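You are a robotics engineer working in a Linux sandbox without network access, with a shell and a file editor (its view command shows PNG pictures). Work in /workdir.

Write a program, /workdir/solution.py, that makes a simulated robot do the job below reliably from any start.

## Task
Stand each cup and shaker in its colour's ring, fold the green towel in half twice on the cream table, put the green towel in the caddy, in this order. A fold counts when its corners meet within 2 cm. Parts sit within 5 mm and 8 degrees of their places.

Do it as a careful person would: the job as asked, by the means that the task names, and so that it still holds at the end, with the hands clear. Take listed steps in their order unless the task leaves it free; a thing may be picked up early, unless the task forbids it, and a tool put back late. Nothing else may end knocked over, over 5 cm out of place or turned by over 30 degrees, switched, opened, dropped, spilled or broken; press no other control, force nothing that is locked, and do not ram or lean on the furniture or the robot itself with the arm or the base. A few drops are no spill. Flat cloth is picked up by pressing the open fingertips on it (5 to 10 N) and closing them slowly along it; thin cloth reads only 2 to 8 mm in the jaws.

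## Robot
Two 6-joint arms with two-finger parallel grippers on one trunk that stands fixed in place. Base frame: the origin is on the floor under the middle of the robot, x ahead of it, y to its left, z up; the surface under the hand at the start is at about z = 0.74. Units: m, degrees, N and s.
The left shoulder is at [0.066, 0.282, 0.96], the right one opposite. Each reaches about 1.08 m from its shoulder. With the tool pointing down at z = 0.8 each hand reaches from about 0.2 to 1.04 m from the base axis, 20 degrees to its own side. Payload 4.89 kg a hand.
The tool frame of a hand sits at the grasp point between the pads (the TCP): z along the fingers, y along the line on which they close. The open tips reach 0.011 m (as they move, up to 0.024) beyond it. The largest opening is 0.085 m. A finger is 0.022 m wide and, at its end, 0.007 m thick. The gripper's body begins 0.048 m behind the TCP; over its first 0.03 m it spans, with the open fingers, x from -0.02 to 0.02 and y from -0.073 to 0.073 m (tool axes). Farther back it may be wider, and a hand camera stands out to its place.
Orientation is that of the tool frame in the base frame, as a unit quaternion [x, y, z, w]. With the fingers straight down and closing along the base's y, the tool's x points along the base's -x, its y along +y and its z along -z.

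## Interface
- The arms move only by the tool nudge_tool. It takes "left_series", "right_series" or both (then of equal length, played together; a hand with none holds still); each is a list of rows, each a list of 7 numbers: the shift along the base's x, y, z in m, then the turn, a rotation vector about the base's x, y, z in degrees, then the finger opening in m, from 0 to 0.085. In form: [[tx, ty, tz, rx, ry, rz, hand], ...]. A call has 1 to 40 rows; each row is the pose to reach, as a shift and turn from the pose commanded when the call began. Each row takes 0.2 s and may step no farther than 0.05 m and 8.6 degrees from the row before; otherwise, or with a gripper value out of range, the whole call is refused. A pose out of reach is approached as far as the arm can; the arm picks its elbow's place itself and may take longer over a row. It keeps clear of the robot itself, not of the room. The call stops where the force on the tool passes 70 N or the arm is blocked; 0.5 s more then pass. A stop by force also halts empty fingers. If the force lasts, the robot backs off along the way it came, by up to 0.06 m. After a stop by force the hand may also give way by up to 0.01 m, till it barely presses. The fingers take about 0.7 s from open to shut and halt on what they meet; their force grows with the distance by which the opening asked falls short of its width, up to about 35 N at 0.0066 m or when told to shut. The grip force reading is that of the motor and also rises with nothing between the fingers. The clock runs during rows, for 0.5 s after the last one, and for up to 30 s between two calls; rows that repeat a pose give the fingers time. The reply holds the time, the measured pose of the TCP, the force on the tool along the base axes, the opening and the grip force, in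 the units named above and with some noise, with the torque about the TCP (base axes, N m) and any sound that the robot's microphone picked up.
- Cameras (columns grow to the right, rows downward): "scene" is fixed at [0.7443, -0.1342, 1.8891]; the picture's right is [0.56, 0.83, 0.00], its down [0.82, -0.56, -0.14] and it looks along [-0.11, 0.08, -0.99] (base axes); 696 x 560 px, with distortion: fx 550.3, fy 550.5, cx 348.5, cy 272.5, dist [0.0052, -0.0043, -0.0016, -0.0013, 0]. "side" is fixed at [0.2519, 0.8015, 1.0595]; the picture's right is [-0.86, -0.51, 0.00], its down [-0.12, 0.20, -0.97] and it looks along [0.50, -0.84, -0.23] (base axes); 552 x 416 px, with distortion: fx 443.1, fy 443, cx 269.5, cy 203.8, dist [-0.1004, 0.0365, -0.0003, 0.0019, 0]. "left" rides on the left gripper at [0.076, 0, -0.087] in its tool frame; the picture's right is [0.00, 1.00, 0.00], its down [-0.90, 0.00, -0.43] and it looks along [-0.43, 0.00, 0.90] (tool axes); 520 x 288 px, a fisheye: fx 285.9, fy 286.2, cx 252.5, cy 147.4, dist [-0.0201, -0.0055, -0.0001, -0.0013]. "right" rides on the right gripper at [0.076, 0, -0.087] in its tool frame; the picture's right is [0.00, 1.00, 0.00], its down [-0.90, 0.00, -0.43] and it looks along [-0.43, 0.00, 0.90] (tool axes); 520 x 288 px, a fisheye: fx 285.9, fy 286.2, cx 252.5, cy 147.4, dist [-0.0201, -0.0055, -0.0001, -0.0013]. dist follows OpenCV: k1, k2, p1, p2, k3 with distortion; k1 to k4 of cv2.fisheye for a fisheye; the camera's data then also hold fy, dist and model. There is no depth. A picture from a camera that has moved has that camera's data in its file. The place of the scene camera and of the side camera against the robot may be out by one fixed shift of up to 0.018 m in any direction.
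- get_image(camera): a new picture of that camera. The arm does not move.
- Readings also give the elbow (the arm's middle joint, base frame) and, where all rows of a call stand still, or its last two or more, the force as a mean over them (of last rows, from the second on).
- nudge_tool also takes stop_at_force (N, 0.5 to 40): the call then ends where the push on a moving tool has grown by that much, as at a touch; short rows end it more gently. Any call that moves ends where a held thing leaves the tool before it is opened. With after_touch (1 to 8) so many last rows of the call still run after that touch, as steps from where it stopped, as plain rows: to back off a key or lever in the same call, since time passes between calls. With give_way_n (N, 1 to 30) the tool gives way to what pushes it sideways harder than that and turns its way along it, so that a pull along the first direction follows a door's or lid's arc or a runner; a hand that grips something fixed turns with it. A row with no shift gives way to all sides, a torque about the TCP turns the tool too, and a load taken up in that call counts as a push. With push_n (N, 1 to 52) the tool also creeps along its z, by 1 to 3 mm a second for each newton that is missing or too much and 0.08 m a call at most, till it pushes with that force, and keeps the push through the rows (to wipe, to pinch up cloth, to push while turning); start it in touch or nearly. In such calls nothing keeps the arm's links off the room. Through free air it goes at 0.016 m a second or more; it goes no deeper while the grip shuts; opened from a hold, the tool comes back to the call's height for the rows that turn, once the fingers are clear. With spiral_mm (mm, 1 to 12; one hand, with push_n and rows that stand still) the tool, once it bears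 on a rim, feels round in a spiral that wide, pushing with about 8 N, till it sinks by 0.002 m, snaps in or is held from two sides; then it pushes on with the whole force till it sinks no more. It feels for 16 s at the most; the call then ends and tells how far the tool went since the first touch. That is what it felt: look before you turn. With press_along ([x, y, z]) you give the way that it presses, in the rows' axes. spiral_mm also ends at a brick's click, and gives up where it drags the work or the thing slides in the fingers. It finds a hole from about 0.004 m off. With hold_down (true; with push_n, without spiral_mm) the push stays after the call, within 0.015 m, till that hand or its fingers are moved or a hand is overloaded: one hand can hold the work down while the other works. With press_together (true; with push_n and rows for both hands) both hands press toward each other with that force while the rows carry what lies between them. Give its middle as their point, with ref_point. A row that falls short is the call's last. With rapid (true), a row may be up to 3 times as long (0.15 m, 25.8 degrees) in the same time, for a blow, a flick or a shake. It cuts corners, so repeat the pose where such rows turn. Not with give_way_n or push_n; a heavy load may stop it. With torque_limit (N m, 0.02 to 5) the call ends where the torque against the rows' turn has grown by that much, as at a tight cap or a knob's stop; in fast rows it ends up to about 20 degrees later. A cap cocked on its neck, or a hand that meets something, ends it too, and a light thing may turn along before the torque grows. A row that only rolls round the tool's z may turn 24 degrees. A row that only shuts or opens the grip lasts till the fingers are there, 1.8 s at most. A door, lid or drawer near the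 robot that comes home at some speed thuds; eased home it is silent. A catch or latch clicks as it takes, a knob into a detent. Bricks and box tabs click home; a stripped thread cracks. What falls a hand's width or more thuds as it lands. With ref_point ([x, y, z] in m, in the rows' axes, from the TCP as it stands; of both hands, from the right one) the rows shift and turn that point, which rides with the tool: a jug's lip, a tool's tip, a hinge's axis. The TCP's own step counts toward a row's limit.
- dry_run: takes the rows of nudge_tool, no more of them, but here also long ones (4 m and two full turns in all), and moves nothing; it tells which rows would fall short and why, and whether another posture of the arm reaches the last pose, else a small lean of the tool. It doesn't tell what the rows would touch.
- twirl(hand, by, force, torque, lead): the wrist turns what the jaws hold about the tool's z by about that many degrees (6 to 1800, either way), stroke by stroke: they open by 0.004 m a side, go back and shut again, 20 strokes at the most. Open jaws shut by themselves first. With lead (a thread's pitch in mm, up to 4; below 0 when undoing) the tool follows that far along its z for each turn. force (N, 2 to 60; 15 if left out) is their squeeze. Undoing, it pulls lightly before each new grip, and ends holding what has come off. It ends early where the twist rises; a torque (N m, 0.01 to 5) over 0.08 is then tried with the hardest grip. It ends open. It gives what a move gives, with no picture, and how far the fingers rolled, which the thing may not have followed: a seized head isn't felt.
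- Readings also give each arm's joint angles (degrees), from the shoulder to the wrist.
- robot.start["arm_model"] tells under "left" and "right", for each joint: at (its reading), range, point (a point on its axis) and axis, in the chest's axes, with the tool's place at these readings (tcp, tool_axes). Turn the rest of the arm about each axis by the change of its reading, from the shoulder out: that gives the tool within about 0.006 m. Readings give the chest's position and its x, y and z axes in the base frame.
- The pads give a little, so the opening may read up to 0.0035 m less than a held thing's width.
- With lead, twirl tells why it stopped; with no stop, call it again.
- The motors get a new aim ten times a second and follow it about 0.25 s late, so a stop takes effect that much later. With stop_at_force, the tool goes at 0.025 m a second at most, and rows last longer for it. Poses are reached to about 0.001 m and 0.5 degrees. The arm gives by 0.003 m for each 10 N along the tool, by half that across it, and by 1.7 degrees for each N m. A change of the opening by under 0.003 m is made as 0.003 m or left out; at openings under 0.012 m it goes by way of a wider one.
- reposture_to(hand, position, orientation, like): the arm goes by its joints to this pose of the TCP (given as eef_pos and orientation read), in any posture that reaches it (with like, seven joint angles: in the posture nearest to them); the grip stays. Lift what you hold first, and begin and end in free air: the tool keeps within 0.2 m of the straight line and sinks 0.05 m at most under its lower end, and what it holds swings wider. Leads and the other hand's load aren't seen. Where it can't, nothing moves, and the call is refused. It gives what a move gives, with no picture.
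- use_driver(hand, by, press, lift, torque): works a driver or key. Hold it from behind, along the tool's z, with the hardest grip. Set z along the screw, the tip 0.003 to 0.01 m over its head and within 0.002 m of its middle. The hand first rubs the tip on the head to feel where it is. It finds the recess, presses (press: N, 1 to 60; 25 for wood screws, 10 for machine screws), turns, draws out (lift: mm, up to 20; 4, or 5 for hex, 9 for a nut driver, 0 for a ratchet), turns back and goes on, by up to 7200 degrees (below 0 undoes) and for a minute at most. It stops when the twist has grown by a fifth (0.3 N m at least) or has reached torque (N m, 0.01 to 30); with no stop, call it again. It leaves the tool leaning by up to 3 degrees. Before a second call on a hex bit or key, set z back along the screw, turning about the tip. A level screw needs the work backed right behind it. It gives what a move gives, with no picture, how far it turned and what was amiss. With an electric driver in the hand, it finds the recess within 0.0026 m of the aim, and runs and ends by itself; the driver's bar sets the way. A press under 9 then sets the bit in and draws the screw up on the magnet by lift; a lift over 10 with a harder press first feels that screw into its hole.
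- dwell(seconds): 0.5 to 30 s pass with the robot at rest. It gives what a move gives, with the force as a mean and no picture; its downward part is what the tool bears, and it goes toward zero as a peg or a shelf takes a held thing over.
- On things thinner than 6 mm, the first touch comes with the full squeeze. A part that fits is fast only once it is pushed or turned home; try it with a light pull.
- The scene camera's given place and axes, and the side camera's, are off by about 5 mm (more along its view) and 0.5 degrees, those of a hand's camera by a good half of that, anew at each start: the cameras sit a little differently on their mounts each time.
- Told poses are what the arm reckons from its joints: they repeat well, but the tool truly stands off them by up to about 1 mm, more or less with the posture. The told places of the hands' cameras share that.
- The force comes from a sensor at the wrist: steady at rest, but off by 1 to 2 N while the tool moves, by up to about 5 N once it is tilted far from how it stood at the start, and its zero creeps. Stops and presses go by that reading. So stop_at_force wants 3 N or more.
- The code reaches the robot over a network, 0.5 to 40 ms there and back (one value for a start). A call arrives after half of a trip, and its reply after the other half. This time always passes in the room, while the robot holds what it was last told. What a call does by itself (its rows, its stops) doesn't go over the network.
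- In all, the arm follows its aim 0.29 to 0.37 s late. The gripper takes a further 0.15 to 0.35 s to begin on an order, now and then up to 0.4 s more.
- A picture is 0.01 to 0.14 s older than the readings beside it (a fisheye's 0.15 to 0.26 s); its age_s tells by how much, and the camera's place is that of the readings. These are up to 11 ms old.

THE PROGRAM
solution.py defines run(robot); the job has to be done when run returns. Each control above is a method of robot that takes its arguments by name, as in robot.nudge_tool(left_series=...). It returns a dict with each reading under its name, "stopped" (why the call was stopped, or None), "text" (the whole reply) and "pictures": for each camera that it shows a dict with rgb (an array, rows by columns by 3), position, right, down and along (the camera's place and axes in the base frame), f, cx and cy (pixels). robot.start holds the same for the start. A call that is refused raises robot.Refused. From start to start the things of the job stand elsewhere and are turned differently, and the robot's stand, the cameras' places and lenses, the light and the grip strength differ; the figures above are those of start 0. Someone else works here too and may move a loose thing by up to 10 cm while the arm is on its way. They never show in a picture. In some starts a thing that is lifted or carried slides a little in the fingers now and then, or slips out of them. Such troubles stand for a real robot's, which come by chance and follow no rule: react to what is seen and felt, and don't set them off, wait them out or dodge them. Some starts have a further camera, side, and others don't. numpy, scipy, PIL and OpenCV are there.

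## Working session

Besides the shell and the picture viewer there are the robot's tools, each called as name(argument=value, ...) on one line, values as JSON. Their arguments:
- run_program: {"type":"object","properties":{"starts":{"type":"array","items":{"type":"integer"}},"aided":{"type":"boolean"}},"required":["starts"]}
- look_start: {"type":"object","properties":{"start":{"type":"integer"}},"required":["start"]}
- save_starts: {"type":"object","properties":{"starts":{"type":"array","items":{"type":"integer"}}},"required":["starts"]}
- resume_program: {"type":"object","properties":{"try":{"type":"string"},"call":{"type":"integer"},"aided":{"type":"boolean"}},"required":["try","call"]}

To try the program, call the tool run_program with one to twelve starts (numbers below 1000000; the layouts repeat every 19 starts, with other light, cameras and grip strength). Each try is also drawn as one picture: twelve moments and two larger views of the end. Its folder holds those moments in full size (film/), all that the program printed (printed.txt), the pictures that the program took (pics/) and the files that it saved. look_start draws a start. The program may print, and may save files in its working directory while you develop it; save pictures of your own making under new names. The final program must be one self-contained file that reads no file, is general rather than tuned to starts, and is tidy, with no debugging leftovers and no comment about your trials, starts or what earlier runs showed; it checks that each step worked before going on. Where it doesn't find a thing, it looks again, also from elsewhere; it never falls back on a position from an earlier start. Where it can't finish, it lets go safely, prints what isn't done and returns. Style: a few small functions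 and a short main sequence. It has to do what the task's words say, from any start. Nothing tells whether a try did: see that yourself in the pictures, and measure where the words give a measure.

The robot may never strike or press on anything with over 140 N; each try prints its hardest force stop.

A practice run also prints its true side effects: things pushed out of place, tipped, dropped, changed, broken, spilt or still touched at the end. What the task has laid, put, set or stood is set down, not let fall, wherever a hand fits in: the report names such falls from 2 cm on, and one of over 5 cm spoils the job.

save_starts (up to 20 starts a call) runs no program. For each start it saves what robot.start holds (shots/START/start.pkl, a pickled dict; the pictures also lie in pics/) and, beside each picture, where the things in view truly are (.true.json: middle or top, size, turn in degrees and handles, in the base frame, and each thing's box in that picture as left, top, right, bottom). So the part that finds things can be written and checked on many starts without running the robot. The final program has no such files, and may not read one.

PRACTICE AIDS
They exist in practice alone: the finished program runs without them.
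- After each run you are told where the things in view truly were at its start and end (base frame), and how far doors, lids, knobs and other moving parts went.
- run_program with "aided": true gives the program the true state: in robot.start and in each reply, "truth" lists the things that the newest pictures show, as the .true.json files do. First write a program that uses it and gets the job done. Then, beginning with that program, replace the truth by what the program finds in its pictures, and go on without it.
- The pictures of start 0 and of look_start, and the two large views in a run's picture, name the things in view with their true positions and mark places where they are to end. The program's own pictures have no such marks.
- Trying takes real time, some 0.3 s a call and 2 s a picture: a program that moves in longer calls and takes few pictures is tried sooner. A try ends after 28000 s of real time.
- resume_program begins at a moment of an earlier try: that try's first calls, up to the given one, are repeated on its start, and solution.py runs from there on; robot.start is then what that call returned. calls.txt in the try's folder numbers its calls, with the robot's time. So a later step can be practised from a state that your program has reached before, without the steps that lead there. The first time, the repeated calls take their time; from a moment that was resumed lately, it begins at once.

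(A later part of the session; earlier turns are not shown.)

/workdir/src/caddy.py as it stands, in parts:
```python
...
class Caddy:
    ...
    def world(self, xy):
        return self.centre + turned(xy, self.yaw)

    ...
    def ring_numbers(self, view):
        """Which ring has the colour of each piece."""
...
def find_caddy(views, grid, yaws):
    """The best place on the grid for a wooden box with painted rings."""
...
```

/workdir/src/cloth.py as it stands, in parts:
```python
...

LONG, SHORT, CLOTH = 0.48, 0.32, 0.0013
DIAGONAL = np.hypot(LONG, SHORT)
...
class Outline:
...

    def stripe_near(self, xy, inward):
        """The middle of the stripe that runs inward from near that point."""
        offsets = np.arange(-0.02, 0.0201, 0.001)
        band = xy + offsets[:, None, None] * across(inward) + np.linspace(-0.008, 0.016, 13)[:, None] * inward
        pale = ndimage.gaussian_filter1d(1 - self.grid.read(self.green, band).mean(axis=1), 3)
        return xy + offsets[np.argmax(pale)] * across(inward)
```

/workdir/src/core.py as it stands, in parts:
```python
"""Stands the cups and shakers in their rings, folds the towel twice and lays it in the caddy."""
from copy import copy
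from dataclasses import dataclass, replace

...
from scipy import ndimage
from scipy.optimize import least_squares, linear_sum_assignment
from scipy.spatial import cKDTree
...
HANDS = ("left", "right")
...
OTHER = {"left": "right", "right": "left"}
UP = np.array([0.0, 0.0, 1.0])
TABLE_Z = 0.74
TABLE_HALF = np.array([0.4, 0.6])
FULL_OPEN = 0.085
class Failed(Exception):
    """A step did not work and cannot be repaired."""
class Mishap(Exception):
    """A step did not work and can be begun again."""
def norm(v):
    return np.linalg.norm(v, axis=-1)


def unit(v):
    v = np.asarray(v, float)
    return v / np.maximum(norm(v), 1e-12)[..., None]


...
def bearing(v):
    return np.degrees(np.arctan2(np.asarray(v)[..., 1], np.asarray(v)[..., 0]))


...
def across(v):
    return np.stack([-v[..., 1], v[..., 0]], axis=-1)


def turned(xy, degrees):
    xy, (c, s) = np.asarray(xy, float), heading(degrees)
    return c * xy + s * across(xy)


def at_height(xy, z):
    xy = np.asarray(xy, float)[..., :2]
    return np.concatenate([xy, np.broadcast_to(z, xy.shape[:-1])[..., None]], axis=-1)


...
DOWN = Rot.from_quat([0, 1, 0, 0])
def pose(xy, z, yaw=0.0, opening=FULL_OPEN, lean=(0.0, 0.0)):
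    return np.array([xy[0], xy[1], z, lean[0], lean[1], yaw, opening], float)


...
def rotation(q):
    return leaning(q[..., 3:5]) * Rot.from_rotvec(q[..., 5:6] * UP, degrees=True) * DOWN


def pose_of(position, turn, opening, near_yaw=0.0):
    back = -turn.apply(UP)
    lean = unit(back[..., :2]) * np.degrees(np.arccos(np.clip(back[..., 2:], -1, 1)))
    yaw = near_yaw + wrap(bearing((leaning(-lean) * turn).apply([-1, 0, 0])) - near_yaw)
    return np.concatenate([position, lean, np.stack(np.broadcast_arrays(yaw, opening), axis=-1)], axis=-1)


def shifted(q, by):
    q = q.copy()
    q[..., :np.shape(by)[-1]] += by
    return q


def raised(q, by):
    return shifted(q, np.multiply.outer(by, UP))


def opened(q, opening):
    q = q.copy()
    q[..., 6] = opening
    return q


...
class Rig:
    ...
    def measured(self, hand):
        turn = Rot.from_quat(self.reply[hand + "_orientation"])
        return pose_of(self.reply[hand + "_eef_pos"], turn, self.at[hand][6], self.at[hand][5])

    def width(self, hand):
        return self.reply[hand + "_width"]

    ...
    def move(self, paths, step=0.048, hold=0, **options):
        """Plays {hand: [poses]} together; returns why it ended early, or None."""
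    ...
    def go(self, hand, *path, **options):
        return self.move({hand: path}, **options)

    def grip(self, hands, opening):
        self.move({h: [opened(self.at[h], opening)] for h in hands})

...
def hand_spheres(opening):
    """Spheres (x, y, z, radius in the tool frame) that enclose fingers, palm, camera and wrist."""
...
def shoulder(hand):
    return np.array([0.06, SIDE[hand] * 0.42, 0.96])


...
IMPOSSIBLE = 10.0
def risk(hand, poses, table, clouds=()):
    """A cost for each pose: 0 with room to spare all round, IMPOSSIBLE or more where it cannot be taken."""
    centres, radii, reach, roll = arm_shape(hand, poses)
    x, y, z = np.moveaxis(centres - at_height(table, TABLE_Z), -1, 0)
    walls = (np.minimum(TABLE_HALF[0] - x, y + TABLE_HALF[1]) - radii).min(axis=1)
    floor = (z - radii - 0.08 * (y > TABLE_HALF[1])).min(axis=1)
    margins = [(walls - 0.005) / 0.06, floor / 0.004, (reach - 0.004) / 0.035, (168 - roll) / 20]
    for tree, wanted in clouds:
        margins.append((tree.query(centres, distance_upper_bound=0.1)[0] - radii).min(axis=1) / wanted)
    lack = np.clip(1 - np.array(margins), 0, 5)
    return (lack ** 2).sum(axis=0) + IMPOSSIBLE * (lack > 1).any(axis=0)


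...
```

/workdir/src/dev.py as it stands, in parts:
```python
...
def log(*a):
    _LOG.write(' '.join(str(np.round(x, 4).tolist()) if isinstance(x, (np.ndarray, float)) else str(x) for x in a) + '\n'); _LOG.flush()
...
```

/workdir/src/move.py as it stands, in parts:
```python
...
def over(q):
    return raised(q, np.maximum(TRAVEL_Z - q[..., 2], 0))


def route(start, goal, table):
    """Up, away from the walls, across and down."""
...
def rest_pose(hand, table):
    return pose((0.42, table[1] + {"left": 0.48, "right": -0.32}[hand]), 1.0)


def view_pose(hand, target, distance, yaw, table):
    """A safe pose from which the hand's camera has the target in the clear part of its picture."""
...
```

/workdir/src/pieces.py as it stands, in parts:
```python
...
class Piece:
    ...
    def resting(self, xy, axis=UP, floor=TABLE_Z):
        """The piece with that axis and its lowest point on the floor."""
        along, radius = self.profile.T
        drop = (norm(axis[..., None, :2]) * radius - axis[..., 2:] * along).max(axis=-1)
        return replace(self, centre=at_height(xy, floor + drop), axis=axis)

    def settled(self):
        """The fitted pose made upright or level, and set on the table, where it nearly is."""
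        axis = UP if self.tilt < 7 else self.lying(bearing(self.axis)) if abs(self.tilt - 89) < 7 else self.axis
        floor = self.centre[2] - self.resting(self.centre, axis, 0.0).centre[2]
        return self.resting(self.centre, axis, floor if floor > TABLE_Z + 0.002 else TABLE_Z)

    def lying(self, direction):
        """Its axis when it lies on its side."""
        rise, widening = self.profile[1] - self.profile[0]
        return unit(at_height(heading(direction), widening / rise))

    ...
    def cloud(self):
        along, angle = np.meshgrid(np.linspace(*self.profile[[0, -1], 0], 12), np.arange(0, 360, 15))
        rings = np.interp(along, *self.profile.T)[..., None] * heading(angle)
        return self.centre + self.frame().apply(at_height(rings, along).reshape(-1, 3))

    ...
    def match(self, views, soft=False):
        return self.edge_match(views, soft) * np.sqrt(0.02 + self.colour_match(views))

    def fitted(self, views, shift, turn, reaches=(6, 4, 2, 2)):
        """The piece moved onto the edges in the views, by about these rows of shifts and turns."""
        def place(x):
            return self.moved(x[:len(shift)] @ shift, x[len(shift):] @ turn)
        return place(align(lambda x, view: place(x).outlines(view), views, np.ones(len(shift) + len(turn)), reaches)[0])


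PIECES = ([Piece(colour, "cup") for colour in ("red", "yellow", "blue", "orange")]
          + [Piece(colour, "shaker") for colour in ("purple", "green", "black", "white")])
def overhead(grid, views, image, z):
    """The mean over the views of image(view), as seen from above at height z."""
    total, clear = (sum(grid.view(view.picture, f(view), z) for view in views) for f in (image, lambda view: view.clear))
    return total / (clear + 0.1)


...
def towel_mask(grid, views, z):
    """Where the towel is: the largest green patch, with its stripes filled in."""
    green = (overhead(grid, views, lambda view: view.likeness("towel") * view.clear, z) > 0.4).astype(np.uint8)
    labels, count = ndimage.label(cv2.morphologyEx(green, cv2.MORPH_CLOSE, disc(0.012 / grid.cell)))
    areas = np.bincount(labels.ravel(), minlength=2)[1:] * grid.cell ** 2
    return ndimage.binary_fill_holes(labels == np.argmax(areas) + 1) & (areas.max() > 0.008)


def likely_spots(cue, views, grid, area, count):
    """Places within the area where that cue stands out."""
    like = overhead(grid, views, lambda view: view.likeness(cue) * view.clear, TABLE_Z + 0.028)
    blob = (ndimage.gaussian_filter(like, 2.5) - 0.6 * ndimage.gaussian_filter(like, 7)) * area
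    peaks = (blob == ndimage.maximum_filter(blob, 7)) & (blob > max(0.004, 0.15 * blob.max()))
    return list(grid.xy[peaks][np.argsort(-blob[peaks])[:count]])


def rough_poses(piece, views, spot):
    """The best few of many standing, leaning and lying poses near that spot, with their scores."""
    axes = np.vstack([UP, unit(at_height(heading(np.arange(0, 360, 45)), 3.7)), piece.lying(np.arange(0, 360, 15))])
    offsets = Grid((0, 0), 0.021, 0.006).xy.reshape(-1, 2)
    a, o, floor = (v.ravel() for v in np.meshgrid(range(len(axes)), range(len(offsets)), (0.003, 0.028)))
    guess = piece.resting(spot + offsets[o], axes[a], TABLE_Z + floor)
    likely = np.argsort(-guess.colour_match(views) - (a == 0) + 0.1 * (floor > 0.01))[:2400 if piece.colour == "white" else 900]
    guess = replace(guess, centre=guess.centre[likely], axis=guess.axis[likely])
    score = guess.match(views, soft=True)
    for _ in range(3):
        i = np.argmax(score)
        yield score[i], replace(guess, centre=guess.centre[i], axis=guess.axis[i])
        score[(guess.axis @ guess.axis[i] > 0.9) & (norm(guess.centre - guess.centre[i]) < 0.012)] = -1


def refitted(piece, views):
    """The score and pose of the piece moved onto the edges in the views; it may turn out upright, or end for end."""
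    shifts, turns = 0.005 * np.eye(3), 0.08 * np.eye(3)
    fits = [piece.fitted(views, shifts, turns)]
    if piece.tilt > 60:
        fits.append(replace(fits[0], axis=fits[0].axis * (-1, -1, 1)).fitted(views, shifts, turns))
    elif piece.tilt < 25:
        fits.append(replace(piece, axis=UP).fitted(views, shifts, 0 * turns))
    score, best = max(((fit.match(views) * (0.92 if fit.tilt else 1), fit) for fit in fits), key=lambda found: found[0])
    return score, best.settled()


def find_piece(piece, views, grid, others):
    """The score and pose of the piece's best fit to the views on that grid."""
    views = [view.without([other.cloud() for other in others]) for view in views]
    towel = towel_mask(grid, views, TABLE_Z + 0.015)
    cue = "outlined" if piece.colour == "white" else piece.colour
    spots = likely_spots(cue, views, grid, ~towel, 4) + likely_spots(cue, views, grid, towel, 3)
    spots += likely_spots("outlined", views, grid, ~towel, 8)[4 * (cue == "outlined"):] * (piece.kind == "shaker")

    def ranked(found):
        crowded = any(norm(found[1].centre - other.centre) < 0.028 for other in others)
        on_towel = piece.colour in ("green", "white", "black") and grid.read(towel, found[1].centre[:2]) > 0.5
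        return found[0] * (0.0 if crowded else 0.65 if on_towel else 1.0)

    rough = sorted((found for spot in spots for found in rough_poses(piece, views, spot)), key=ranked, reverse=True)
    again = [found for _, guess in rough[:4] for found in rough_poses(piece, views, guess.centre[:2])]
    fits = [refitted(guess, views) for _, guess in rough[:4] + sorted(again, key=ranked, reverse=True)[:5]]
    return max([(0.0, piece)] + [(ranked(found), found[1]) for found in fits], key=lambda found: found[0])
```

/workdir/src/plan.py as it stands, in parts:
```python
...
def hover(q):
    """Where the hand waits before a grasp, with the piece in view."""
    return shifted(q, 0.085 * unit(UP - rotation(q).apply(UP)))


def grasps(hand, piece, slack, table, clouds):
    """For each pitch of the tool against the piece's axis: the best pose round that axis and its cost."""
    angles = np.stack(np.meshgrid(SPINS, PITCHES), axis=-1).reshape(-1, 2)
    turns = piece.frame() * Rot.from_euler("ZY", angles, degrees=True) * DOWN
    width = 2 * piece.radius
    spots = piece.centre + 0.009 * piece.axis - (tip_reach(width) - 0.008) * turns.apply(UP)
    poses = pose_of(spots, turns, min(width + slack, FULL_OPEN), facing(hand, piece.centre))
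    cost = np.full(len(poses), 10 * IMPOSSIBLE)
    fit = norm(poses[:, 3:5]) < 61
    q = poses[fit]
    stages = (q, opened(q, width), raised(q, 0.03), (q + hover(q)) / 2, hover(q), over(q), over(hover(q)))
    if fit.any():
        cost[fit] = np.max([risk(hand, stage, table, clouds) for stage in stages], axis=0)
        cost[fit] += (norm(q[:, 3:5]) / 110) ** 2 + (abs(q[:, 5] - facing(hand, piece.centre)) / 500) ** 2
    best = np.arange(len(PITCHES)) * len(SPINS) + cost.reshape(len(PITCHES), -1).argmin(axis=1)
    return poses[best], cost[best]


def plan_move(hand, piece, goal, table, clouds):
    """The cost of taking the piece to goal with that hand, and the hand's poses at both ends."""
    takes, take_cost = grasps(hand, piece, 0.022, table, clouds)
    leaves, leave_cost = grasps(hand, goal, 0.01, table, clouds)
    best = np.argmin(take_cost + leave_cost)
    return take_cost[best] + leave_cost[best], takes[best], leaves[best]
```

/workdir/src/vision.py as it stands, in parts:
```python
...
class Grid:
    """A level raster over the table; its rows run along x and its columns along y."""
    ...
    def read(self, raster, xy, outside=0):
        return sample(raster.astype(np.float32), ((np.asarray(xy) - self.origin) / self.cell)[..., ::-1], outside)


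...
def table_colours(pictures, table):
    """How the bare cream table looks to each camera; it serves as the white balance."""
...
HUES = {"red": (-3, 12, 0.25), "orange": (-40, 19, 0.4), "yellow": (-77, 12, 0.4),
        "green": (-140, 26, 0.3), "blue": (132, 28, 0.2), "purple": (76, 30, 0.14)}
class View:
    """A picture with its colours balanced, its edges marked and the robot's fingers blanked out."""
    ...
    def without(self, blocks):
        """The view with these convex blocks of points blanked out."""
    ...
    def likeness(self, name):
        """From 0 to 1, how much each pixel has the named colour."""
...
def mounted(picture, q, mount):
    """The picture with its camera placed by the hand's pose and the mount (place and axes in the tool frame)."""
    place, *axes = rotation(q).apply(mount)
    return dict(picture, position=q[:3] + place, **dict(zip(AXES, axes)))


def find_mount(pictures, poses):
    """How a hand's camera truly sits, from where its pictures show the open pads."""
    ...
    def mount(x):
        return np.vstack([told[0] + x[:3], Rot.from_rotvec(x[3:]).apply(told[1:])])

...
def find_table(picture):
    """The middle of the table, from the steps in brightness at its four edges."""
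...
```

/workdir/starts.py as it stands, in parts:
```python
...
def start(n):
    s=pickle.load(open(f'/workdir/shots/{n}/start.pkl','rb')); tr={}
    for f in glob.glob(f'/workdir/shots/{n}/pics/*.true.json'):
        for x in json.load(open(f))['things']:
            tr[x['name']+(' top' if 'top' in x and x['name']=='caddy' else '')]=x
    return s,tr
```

View /workdir/v/o.png

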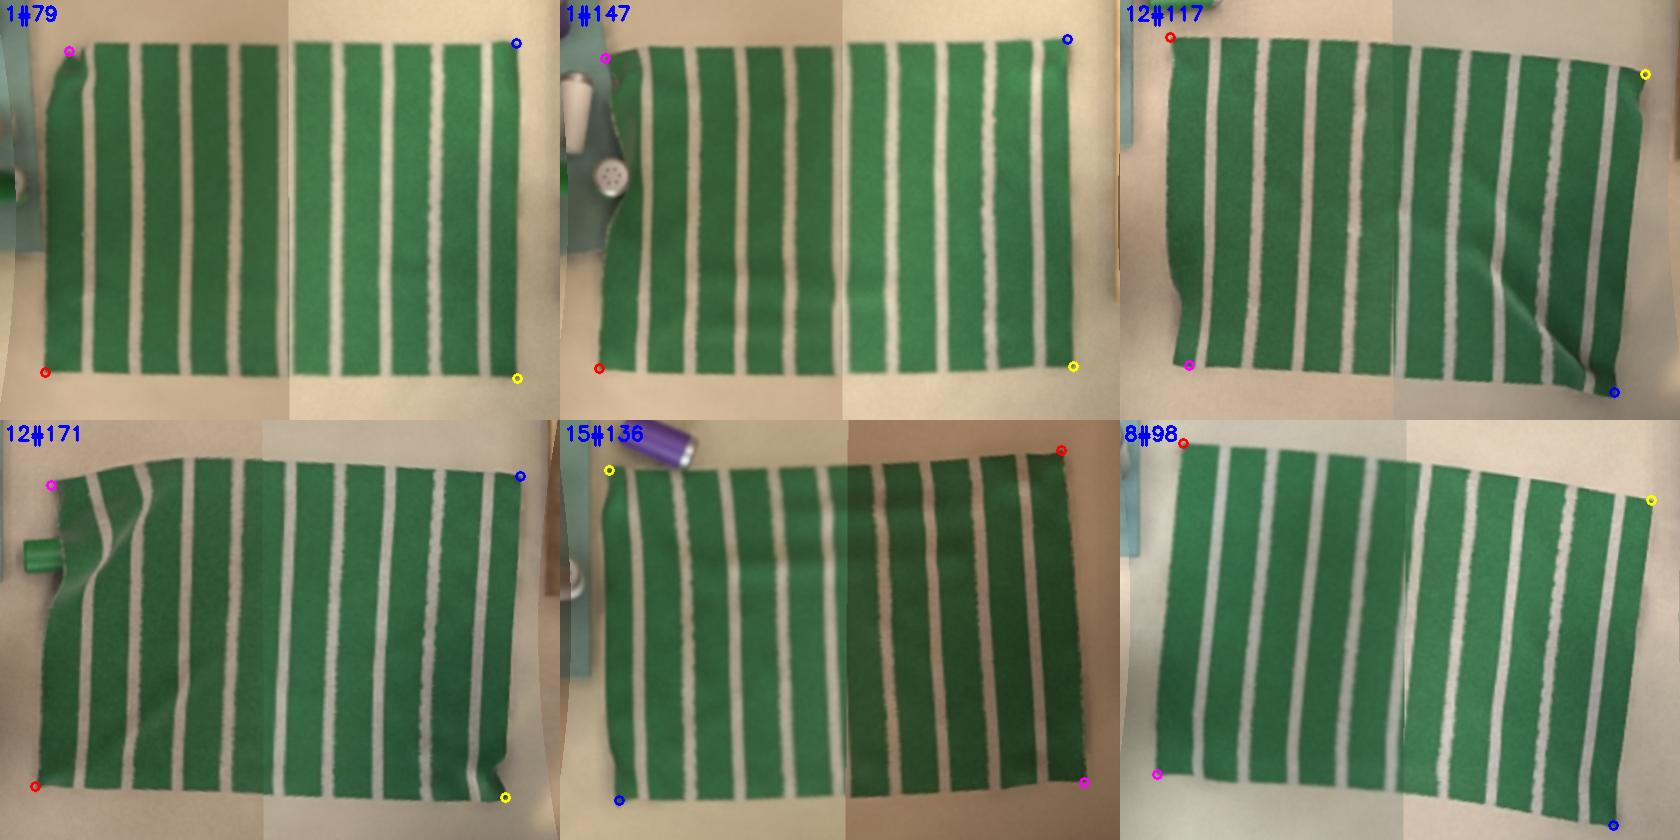

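```bash
cd /workdir && python3 - <<'E'
import glob,re,numpy as np
np.set_printoptions(precision=0,suppress=True,linewidth=200)
S=[]
for f in glob.glob('runs/01[23]*/log.txt'):
    for l in open(f):
        m=re.search(r'pic left .*(\[\[.*\]\]) ([\d.]+)$',l)
        if m and float(m[2])>=0.93:
            c=np.array(eval(m[1])); S.append(np.linalg.norm(c-np.roll(c,-1,0),axis=1)*1e3)
S=np.array(S); print(np.sort(S[:,[0,2]].ravel())[::-1][:25]); print(np.sort(S[:,[1,3]].ravel())[::-1][:25])
E
grep -h "towel" truth.txt | head -3 | cut -c1-300; cat runs/013_start8/printed.txt | tail -5 | cut -c1-300
```

```text
[477. 475. 473. 472. 472. 472. 471. 471. 471. 470. 470. 468. 467. 465. 463. 463. 463. 463. 461. 460. 458. 457. 457. 453. 452.]
[336. 334. 333. 333. 332. 332. 330. 329. 328. 328. 327. 327. 326. 325. 324. 323. 323. 322. 321. 321. 318. 318. 315. 311. 311.]
   green towel [0.666, 0.052, 0.762] [[0.562, 0.011, 0.753], [0.753, -0.022, 0.742], [0.751, 0.119, 0.763], [0.605, 0.182, 0.741]] 0.814 [[0.666, 0.12, 0.741], [0.765, -0.012, 0.743], [0.693, 0.018, 0.794], [0.605, 0.182, 0.741]] 0.24
   green towel [0.699, -0.051, 0.763] [[0.602, -0.11, 0.747], [0.79, -0.123, 0.742], [0.785, 0.006, 0.77], [0.62, 0.071, 0.742]] 0.817 [[0.741, 0.027, 0.741], [0.79, -0.123, 0.742], [0.714, -0.108, 0.81], [0.62, 0.071, 0.742]] 0.24
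   green towel [0.665, -0.093, 0.762] [[0.543, -0.112, 0.748], [0.719, -0.191, 0.741], [0.765, -0.046, 0.775], [0.618, 0.039, 0.747]] 0.817 [[0.695, -0.024, 0.741], [0.749, -0.178, 0.744], [0.688, -0.137, 0.783], [0.649, 0.045, 0.741]] 0.25
```

```bash
cd /workdir && python3 - <<'E'
s=open('src/core.py').read()
s=s.replace("(reach - 0.004) / 0.035, (168 - roll) / 20]","(reach - 0.004) / 0.035, (0.655 - reach) / 0.025, (168 - roll) / 20]")
s=s.replace("from copy import copy\n","from collections import Counter\nfrom copy import copy\n").replace("from scipy.optimize import least_squares, linear_sum_assignment","from scipy.optimize import linear_sum_assignment")
open('src/core.py','w').write(s)

s=open('src/pieces.py').read()
s=s.replace('''    for _ in range(3):
        i = np.argmax(score)
''','''    for bonus in ((a[likely] == 0), 0, 0):
        i = np.argmax(score + bonus)
''').replace("(guess.axis @ guess.axis[i] > 0.9)","(guess.axis @ guess.axis[i] > 0.98)")
s=s.replace('''; it may turn out upright, or end for end."""''','''; a leaning one may turn out upright."""''').replace('''    if piece.tilt > 60:
        fits.append(replace(fits[0], axis=fits[0].axis * (-1, -1, 1)).fitted(views, shifts, turns))
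    elif piece.tilt < 25:
''','''    if piece.tilt < 25:
''').replace('''    return max([(0.0, piece)]''','''    fits += [refitted(replace(fit, axis=fit.axis * (-1, -1, 1)), views) for _, fit in fits if fit.tilt > 60]
    return max([(0.0, piece)]''')
s=s.replace('''axis = UP if self.tilt < 7 else self.lying(bearing(self.axis)) if abs(self.tilt - 89) < 7 else self.axis''','''axis = {0: UP, 6: self.lying(bearing(self.axis)), 12: -UP}.get(round(self.tilt / 15), self.axis)''')
open('src/pieces.py','w').write(s)

s=open('src/cloth.py').read()
s=s.replace("LONG, SHORT, CLOTH = 0.48, 0.32, 0.0013","LONG, SHORT = 0.472, 0.328")
a=s.index("    def stripe_near")
s=s[:a]+'''    def stripe_near(self, xy, inward):
        """The middle of the stripe that runs inward from near that point."""
        offsets = np.arange(-0.02, 0.0201, 0.001)
        band = xy + offsets[:, None, None] * across(inward) + np.linspace(-0.008, 0.016, 13)[:, None] * inward
        pale = ndimage.gaussian_filter1d(1 - self.grid.read(self.green, band).mean(axis=1), 3)
        return xy + offsets[np.argmax(pale)] * across(inward)

    def halving_points(self, inset, striped):
        """The two points, that far inside its long sides, between which it folds in half."""
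        corners = self.corners()
        ends = (corners[[0, 2]] + corners[[1, 3]]) / 2
        inward = unit(ends[1] - ends[0])
        ends += np.outer((inset, -inset), inward)
        if not striped:
            return ends
        offsets = self.rim - ends.mean(axis=0)
        middle_rim = (offsets @ across(inward))[abs(offsets @ inward) < 0.07]
        middle = ends.mean(axis=0) + across(inward) * np.mean([np.median(middle_rim[side * middle_rim > 0]) for side in (1, -1)])
        beside = middle - self.stripe_near(middle, inward)
        return np.array([self.stripe_near(ends[0], inward), self.stripe_near(ends[1], -inward)]) + beside
'''
open('src/cloth.py','w').write(s)
E
cat > src/room.py <<'E'


# ---------------------------------------------------------------- what is where

class Room(Rig):
    """The robot with its cameras calibrated, and what is known about the things on the table."""

    def __init__(self, robot):
        super().__init__(robot)
        pictures = robot.start["pictures"]
        self.table = find_table(pictures["scene"])
        self.white = table_colours(pictures, self.table)
        self.mount = {h: find_mount([pictures[h]], [self.measured(h)]) for h in HANDS}
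        self.grid = Grid(self.table, TABLE_HALF + 0.02, 0.005)
        self.board = self.towel = np.zeros(self.grid.xy.shape[:2], bool)
        self.caddy = self.rings = None
        self.loose, self.placed = {}, set()

    def look(self, *cameras):
        views = []
        for camera, picture in zip(cameras, self.pictures(*cameras)):
            hands = {h: opened(self.measured(h), min(self.width(h), FULL_OPEN)) for h in HANDS}
            if camera in HANDS:
                picture = mounted(picture, hands[camera], self.mount[camera])
            views.append(View(picture, self.white[camera], hands.values()))
        return views

    def travel(self, hand, goal):
        if self.go(hand, *route(self.at[hand], goal, self.table)):
            raise Mishap("the arm was stopped on its way")

    def park(self, *hands):
        rests = {h: rest_pose(h, self.table) for h in hands}
        paths = {h: route(self.at[h], q, self.table) for h, q in rests.items() if norm(self.at[h][:3] - q[:3]) > 0.01}
        if paths:
            self.move(paths)

    def overview(self):
        self.park(*HANDS)
        views = self.look("scene")
        self.note_flat_things(views)
        return views

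    def note_flat_things(self, views):
        """Keeps track of where the towel and the board lie."""
        seen = sum(self.grid.view(view.picture, view.clear, TABLE_Z) for view in views) > 0.99
        teal = overhead(self.grid, views, lambda view: view.likeness("board") * view.clear, TABLE_Z + 0.008) > 0.45
        self.towel = towel_mask(self.grid, views, TABLE_Z + 0.005)
        self.board = np.where(seen & ~self.towel, ndimage.binary_opening(teal, iterations=3), self.board)

    def seated(self, piece):
        """The piece standing in its ring."""
        return piece.resting(self.caddy.world(RINGS[self.rings[piece.name]]), UP, CADDY_FLOOR)

    def note(self, piece):
        self.forget(piece)
        if piece.tilt < 8 and norm((piece.centre - self.seated(piece).centre) * (1, 1, 0.5)) < 0.006:
            self.placed.add(piece.name)
        else:
            self.loose[piece.name] = piece

    def forget(self, piece):
        self.loose.pop(piece.name, None)
        self.placed.discard(piece.name)

    def missing(self):
        return [piece for piece in PIECES if piece.name not in self.loose and piece.name not in self.placed]

    def others(self, piece=None):
        known = [*self.loose.values(), *(self.seated(p) for p in PIECES if p.name in self.placed)]
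        return [other for other in known if piece is None or other.name != piece.name]

    def clouds(self, piece=None):
        """What a hand has to keep clear of while it handles that piece, and by how much."""
        others = [other.cloud() for other in self.others(piece)]
        return [(cKDTree(self.caddy.cloud()), 0.004)] + ([(cKDTree(np.vstack(others)), 0.012)] if others else [])

    def in_caddy(self, xy):
        return (abs(turned(xy - self.caddy.centre, -self.caddy.yaw)) < CADDY_HALF).all(axis=-1)

    def clearance(self, taken=False):
        """For each cell of the grid, how far it lies inside the free part of the table that the hands work well on."""
        xy = self.grid.xy
        reach = np.min([norm(xy - shoulder(h)[:2]) for h in HANDS], axis=0)
        taken = taken | self.board | self.in_caddy(xy) | (abs(xy - self.table) > TABLE_HALF).any(axis=-1) | (abs(reach - 0.61) > 0.31)
        return (ndimage.distance_transform_edt(~taken) - ndimage.distance_transform_edt(taken)) * self.grid.cell


def look_around(room, spot, distance=0.28, yaws=(-90, 0, 90)):
    """Views of that spot from several sides, by the nearer hand."""
    hand = "left" if spot[1] > room.table[1] else "right"
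    room.park(OTHER[hand])
    views = []
    for yaw in sorted(yaws, key=lambda yaw: yaw * np.sign(room.at[hand][5] + 1e-3), reverse=True):
        q = view_pose(hand, at_height(spot, TABLE_Z + 0.025), distance, yaw, room.table)
        if q is not None and not room.go(hand, *route(room.at[hand], q, room.table)):
            views += room.look(hand)
    return views


def locate_caddy(room):
    """Finds the caddy in the overview and measures it from near by."""
    for distance in (0.25, 0.3, 0.2):
        rough = find_caddy(room.overview(), Grid(room.table, TABLE_HALF, 0.004), np.arange(-180, 180, 6))
        views = look_around(room, rough.world(RINGS.mean(axis=0)), distance, [0])
        if views:
            room.caddy = find_caddy(views, Grid(rough.centre, 0.3, 0.004), rough.yaw + np.arange(-9, 10, 3))
            room.caddy, agreement = room.caddy.fitted([views[0].without([p.cloud() for p in room.others()])])
            if agreement > 0.6:
                room.rings = room.rings or room.caddy.ring_numbers(views[0])
                return
    raise Failed("the caddy's rings were not found")


def search_spots(room, hint):
    """Where to look for missing pieces: near the hint, where the overview shows their colours, then everywhere."""
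    if hint is not None:
        yield hint
    views = room.overview()
    area = ~room.towel & ~room.in_caddy(room.grid.xy) & (abs(room.grid.xy - room.table) < TABLE_HALF - 0.02).all(axis=-1)
    spots = [spot for p in room.missing() if p.colour in HUES for spot in likely_spots(p.colour, views, room.grid, area, 1)]
    if spots:
        yield from [np.median(spots, axis=0), *spots]
    yield from (room.table + (x, y) for y in (0.42, 0.14, -0.14, -0.42) for x in (-0.22, 0.0, 0.22))


def locate_pieces(room, hint):
    """Looks until it is known where every cup and shaker is."""
    visited = []
    for spot in search_spots(room, hint) if room.missing() else ():
        if any(norm(spot - other) < 0.06 for other in visited):
            continue
        visited.append(spot)
        views = look_around(room, spot)
        low, high = np.maximum(spot - 0.25, room.table - TABLE_HALF), np.minimum(spot + 0.25, room.table + TABLE_HALF)
        for piece in room.missing() if views else ():
            score, found = find_piece(piece, views, Grid((low + high) / 2, (high - low) / 2, 0.005), room.others())
            if score > 0.25:
                room.note(found)
        if not room.missing():
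            return
    if room.missing():
        raise Failed("not found: " + ", ".join(piece.name for piece in room.missing()))
E
cat > src/handle.py <<'E'


# ---------------------------------------------------------------- moving cups and shakers

ORIGIN = pose((0, 0), 0)


def riding(piece, before, after):
    """Where a held piece is after the hand has gone from one pose to another."""
    turn = rotation(after) * rotation(before).inv()
    return replace(piece, centre=after[:3] + turn.apply(piece.centre - before[:3]), axis=turn.apply(piece.axis))


def taking(q, piece, goal):
    """Where the hand at q has to go to bring a held piece to goal."""
    turn = Rot.align_vectors([goal.axis], [piece.axis])[0]
    return pose_of(goal.centre + turn.apply(q[:3] - piece.centre), turn * rotation(q), q[6], q[5])


def holds(room, hand, piece):
    return abs(room.width(hand) - 2 * piece.radius + 0.0007) < 0.003


def spare_spot(room, piece):
    """A free place between the arms for setting the piece down and taking it anew."""
    taken = room.towel.copy()
    for other in room.others(piece):
        taken |= norm(room.grid.xy - other.centre[:2]) < 0.03
    merit = np.minimum(room.clearance(taken), 0.13) - 0.1 * norm(room.grid.xy - room.table - (-0.22, 0))
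    return room.grid.xy.reshape(-1, 2)[np.argmax(merit)]


def best_move(room, piece, shunned):
    """The cheapest next move for the piece: into its ring, or first to a spare spot, stood up or laid toward the robot."""
    clouds, spot = room.clouds(piece), spare_spot(room, piece)
    goals = (room.seated(piece), piece.resting(spot), piece.resting(spot, piece.lying(180)))
    leaves = {h: [grasps(h, goal, 0.01, room.table, clouds) for goal in goals] for h in HANDS}
    at_ring = min(leaves[h][0][1].min() for h in HANDS)
    moves = []
    for hand in HANDS:
        takes, take_cost = grasps(hand, piece, 0.022, room.table, clouds, shunned)
        for goal, (poses, cost), extra in zip(goals, leaves[hand], (-at_ring + 0.6 * (piece.tilt > 45), 0.4, 1.6)):
            best = np.argmin(take_cost + cost)
            moves.append((take_cost[best] + cost[best] + extra, hand, piece, goal, takes[best], poses[best]))
    return min(moves, key=lambda move: move[0])


def look_closely(room, hand, piece):
    """The piece as the hand's camera now shows it."""
    score, seen = refitted(piece, [room.look(hand)[0].without([other.cloud() for other in room.others(piece)])])
    if score < 0.17 or norm(seen.centre - piece.centre) > 0.02 or seen.axis @ piece.axis < 0.93:
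        raise Mishap(f"the {piece.name} is not where it was")
    return seen


def take(room, hand, piece, q):
    """Grips the piece in that pose; returns it as it would be with the hand at ORIGIN."""
    room.travel(hand, hover(q))
    seen = look_closely(room, hand, piece)
    q = taking(q, piece, seen)
    room.go(hand, 0.6 * hover(q) + 0.4 * q)
    if not room.go(hand, q, stop_at_force=6):
        room.grip([hand], 2 * piece.radius - 0.007)
    if room.at[hand][6] > 2 * piece.radius or not holds(room, hand, piece):
        let_go(room, hand, q[6])
        raise Mishap(f"the {piece.name} was not gripped")
    load = riding(seen, room.measured(hand), ORIGIN)
    return replace(load, centre=load.centre * (1, 0, 1), axis=unit(load.axis * (1, 0, 1)))


def let_go(room, hand, opening):
    room.grip([hand], opening)
    room.go(hand, hover(room.at[hand]))


def low_route(room, hand, load, goal):
    """A way to over the goal that keeps the hand and its load as low as the things on the table allow."""
    corners = route(room.at[hand], over(goal), room.table)[:-1] or [over(room.at[hand]), over(goal)]
    poses = np.vstack([np.linspace(a, b, int(norm(b[:2] - a[:2]) / 0.04) + 2)[:-1] for a, b in zip(corners, corners[1:])] + corners[-1:])
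    spheres = np.vstack([hand_spheres(goal[6]), np.pad(DOWN.apply(load.cloud()[::5]), ((0, 0), (0, 1)))])
    centres = poses[:, None, :3] + np.einsum("nij,kj->nki", rotation(poses).as_matrix(), spheres[:, :3])
    heap = at_height(room.grid.xy[room.towel], TABLE_Z + 0.05)
    things = cKDTree(np.vstack([heap, room.caddy.cloud(), *(other.cloud() for other in room.others(load))]))
    lifts = np.arange(0.05, -0.1, -0.01)
    moved = centres + lifts[:, None, None, None] * UP
    gaps = np.minimum(things.query(moved, distance_upper_bound=0.1)[0], moved[..., 2] - TABLE_Z) - spheres[:, 3]
    lowest = np.maximum(np.cumprod(gaps.min(axis=-1) > 0.022, axis=0).sum(axis=0) - 1, 0)
    return raised(poses, ndimage.maximum_filter1d(lifts[lowest], 5))


def bring(room, hand, load, goal):
    """Carries the load to that pose of the hand, and feels its way down at the end."""
    goal = opened(goal, room.at[hand][6])
    for _ in range(3):
        stop = room.go(hand, *low_route(room, hand, load, goal)) or room.go(hand, goal, stop_at_force=5)
        if not holds(room, hand, load):
            raise Mishap(f"the {load.name} slipped")
        if "left the tool" not in (stop or ""):
            break
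    if stop:
        raise Mishap("the arm was stopped on its way")


def look_in_hand(room, hand, load):
    """Measures how the load sits in the fingers, which it may have slid in; returns it and the view."""
    view, q = room.look(hand)[0], room.measured(hand)
    piece, (x, y, z) = riding(load, ORIGIN, q), rotation(q).as_matrix().T
    guesses = [piece.moved(-slide * UP, turn * y) for slide in (0, 0.005, 0.011) for turn in (0, -0.08, 0.08, -0.2, 0.2)]
    fits = [guess.fitted([view], np.array([0.001 * x, 0.002 * z]), np.array([(0.04 if i else 0.006) * y]))
            for i, guess in enumerate(guesses)]
    scores = [fit.match([view]) * (0.75 if i else 1.0) for i, fit in enumerate(fits)]
    return riding(fits[np.argmax(scores)], q, ORIGIN), view


def set_down(room, hand, load, goal):
    """Lowers the load onto goal till it bears; on the rim of a ring it feels round for the hole."""
    q = taking(room.at[hand], riding(load, ORIGIN, room.at[hand]), goal)
    room.go(hand, shifted(room.at[hand], q[:2] - room.at[hand][:2]), raised(q, room.at[hand][2] - q[2]), hold=1)
    stop = room.go(hand, raised(q, 0.005), step=0.003, stop_at_force=4)
    if stop and room.at[hand][2] > q[2] + 0.012 and room.in_caddy(goal.centre[:2]) and holds(room, hand, load):
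        room.go(hand, room.at[hand], hold=2, push_n=8, spiral_mm=4, press_along=[0, 0, -1])
        room.at[hand] = room.measured(hand)
        stop = room.at[hand][2] > q[2] + 0.018
    if not stop:
        room.go(hand, raised(room.at[hand], q[2] - 0.008 - room.at[hand][2]), step=0.002, stop_at_force=4)
    if not holds(room, hand, load):
        raise Mishap(f"the {load.name} slipped")
    return room.at[hand][2] < q[2] + 0.012


def insert(room, hand, load, q):
    """Brings the load over its ring, measures both, and puts it in."""
    bring(room, hand, load, raised(q, 0.044))
    for _ in range(3):
        load, view = look_in_hand(room, hand, load)
        hidden = [riding(load, ORIGIN, room.at[hand]), *room.others(load)]
        caddy, agreement = room.caddy.fitted([view.without([piece.cloud() for piece in hidden])])
        if agreement < 0.5:
            break
        room.caddy, above = caddy, room.at[hand]
        if set_down(room, hand, load, room.seated(load)):
            return
        room.go(hand, raised(room.at[hand], above[2] - room.at[hand][2]))
    raise Mishap(f"the {load.name} did not go into its ring")


def put_aside(room, hand, load):
    """Sets what the hand still holds down on a spare spot."""
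    q = shifted(room.at[hand], spare_spot(room, load) - room.at[hand][:2])
    held = riding(load, ORIGIN, q)
    goal = held.resting(held.centre, held.axis)
    bring(room, hand, load, raised(taking(q, held, goal), 0.02))
    set_down(room, hand, load, goal)
    let_go(room, hand, 2 * load.radius + 0.015)


def move_piece(room, hand, piece, goal, take_at, leave_at):
    room.park(OTHER[hand])
    load = take(room, hand, piece, take_at)
    room.forget(piece)
    try:
        if room.in_caddy(goal.centre[:2]):
            insert(room, hand, load, leave_at)
            goal = room.seated(piece)
        else:
            bring(room, hand, load, raised(leave_at, 0.02))
            set_down(room, hand, look_in_hand(room, hand, load)[0], goal)
    except Mishap:
        if holds(room, hand, load):
            put_aside(room, hand, load)
        raise
    let_go(room, hand, leave_at[6])
    room.note(look_closely(room, hand, goal))


def check_rings(room):
    """Looks at the rings again, and forgets the pieces that do not stand in them."""
    locate_caddy(room)
    views = look_around(room, room.caddy.world(RINGS.mean(axis=0)), 0.2)
    for piece in room.others():
        score, seen = refitted(piece, [view.without([other.cloud() for other in room.others(piece)]) for view in views])
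        room.note(seen) if score > 0.15 else room.forget(piece)


def stand_pieces(room):
    """Moves cups and shakers, always the easiest next, until each is seen standing in its ring."""
    locate_caddy(room)
    hint, shunned, mishaps = None, [], Counter()
    for _ in range(70):
        locate_pieces(room, hint)
        if not room.loose:
            check_rings(room)
            if len(room.placed) == len(PIECES):
                return
            hint = room.caddy.centre
            continue
        moves = [best_move(room, piece, shunned) for piece in room.loose.values()]
        cost, hand, piece, *move = min(moves, key=lambda m: m[0] + 1.0 * (m[2].kind == "shaker") + 0.3 * mishaps[m[2].name])
        if cost >= IMPOSSIBLE:
            raise Failed("no hand can get at: " + ", ".join(room.loose))
        try:
            move_piece(room, hand, piece, *move)
        except Mishap as mishap:
            print("Trying again:", mishap)
            mishaps[piece.name] += 1
            shunned.append(move[1])
            hint = room.at[hand][:2]
            for other in list(room.loose.values()):
                if other.name == piece.name or norm(other.centre[:2] - hint) < 0.25:
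                    room.forget(other)
            room.go(hand, over(room.at[hand]))
            if "ring" in str(mishap):
                locate_caddy(room)
    raise Failed("too many mishaps with the cups and shakers")
E
python3 - <<'E'
s=open('/workdir/src/plan.py').read()
s=s.replace("def grasps(hand, piece, slack, table, clouds):","def grasps(hand, piece, slack, table, clouds, shunned=()):")
s=s.replace('''    best = np.arange''','''    for failed in shunned:
        cost += 0.3 * (norm(poses[:, :3] - failed[:3]) < 0.02) * ((turns * rotation(failed).inv()).magnitude() < 0.5)
    best = np.arange''')
s=s[:s.index("\n\ndef plan_move")]
open('/workdir/src/plan.py','w').write(s)
E
tail -5 src/plan.py
```

```text
        cost[fit] += (norm(q[:, 3:5]) / 110) ** 2 + (abs(q[:, 5] - facing(hand, piece.centre)) / 500) ** 2
    for failed in shunned:
        cost += 0.3 * (norm(poses[:, :3] - failed[:3]) < 0.02) * ((turns * rotation(failed).inv()).magnitude() < 0.5)
    best = np.arange(len(PITCHES)) * len(SPINS) + cost.reshape(len(PITCHES), -1).argmin(axis=1)
    return poses[best], cost[best]
```

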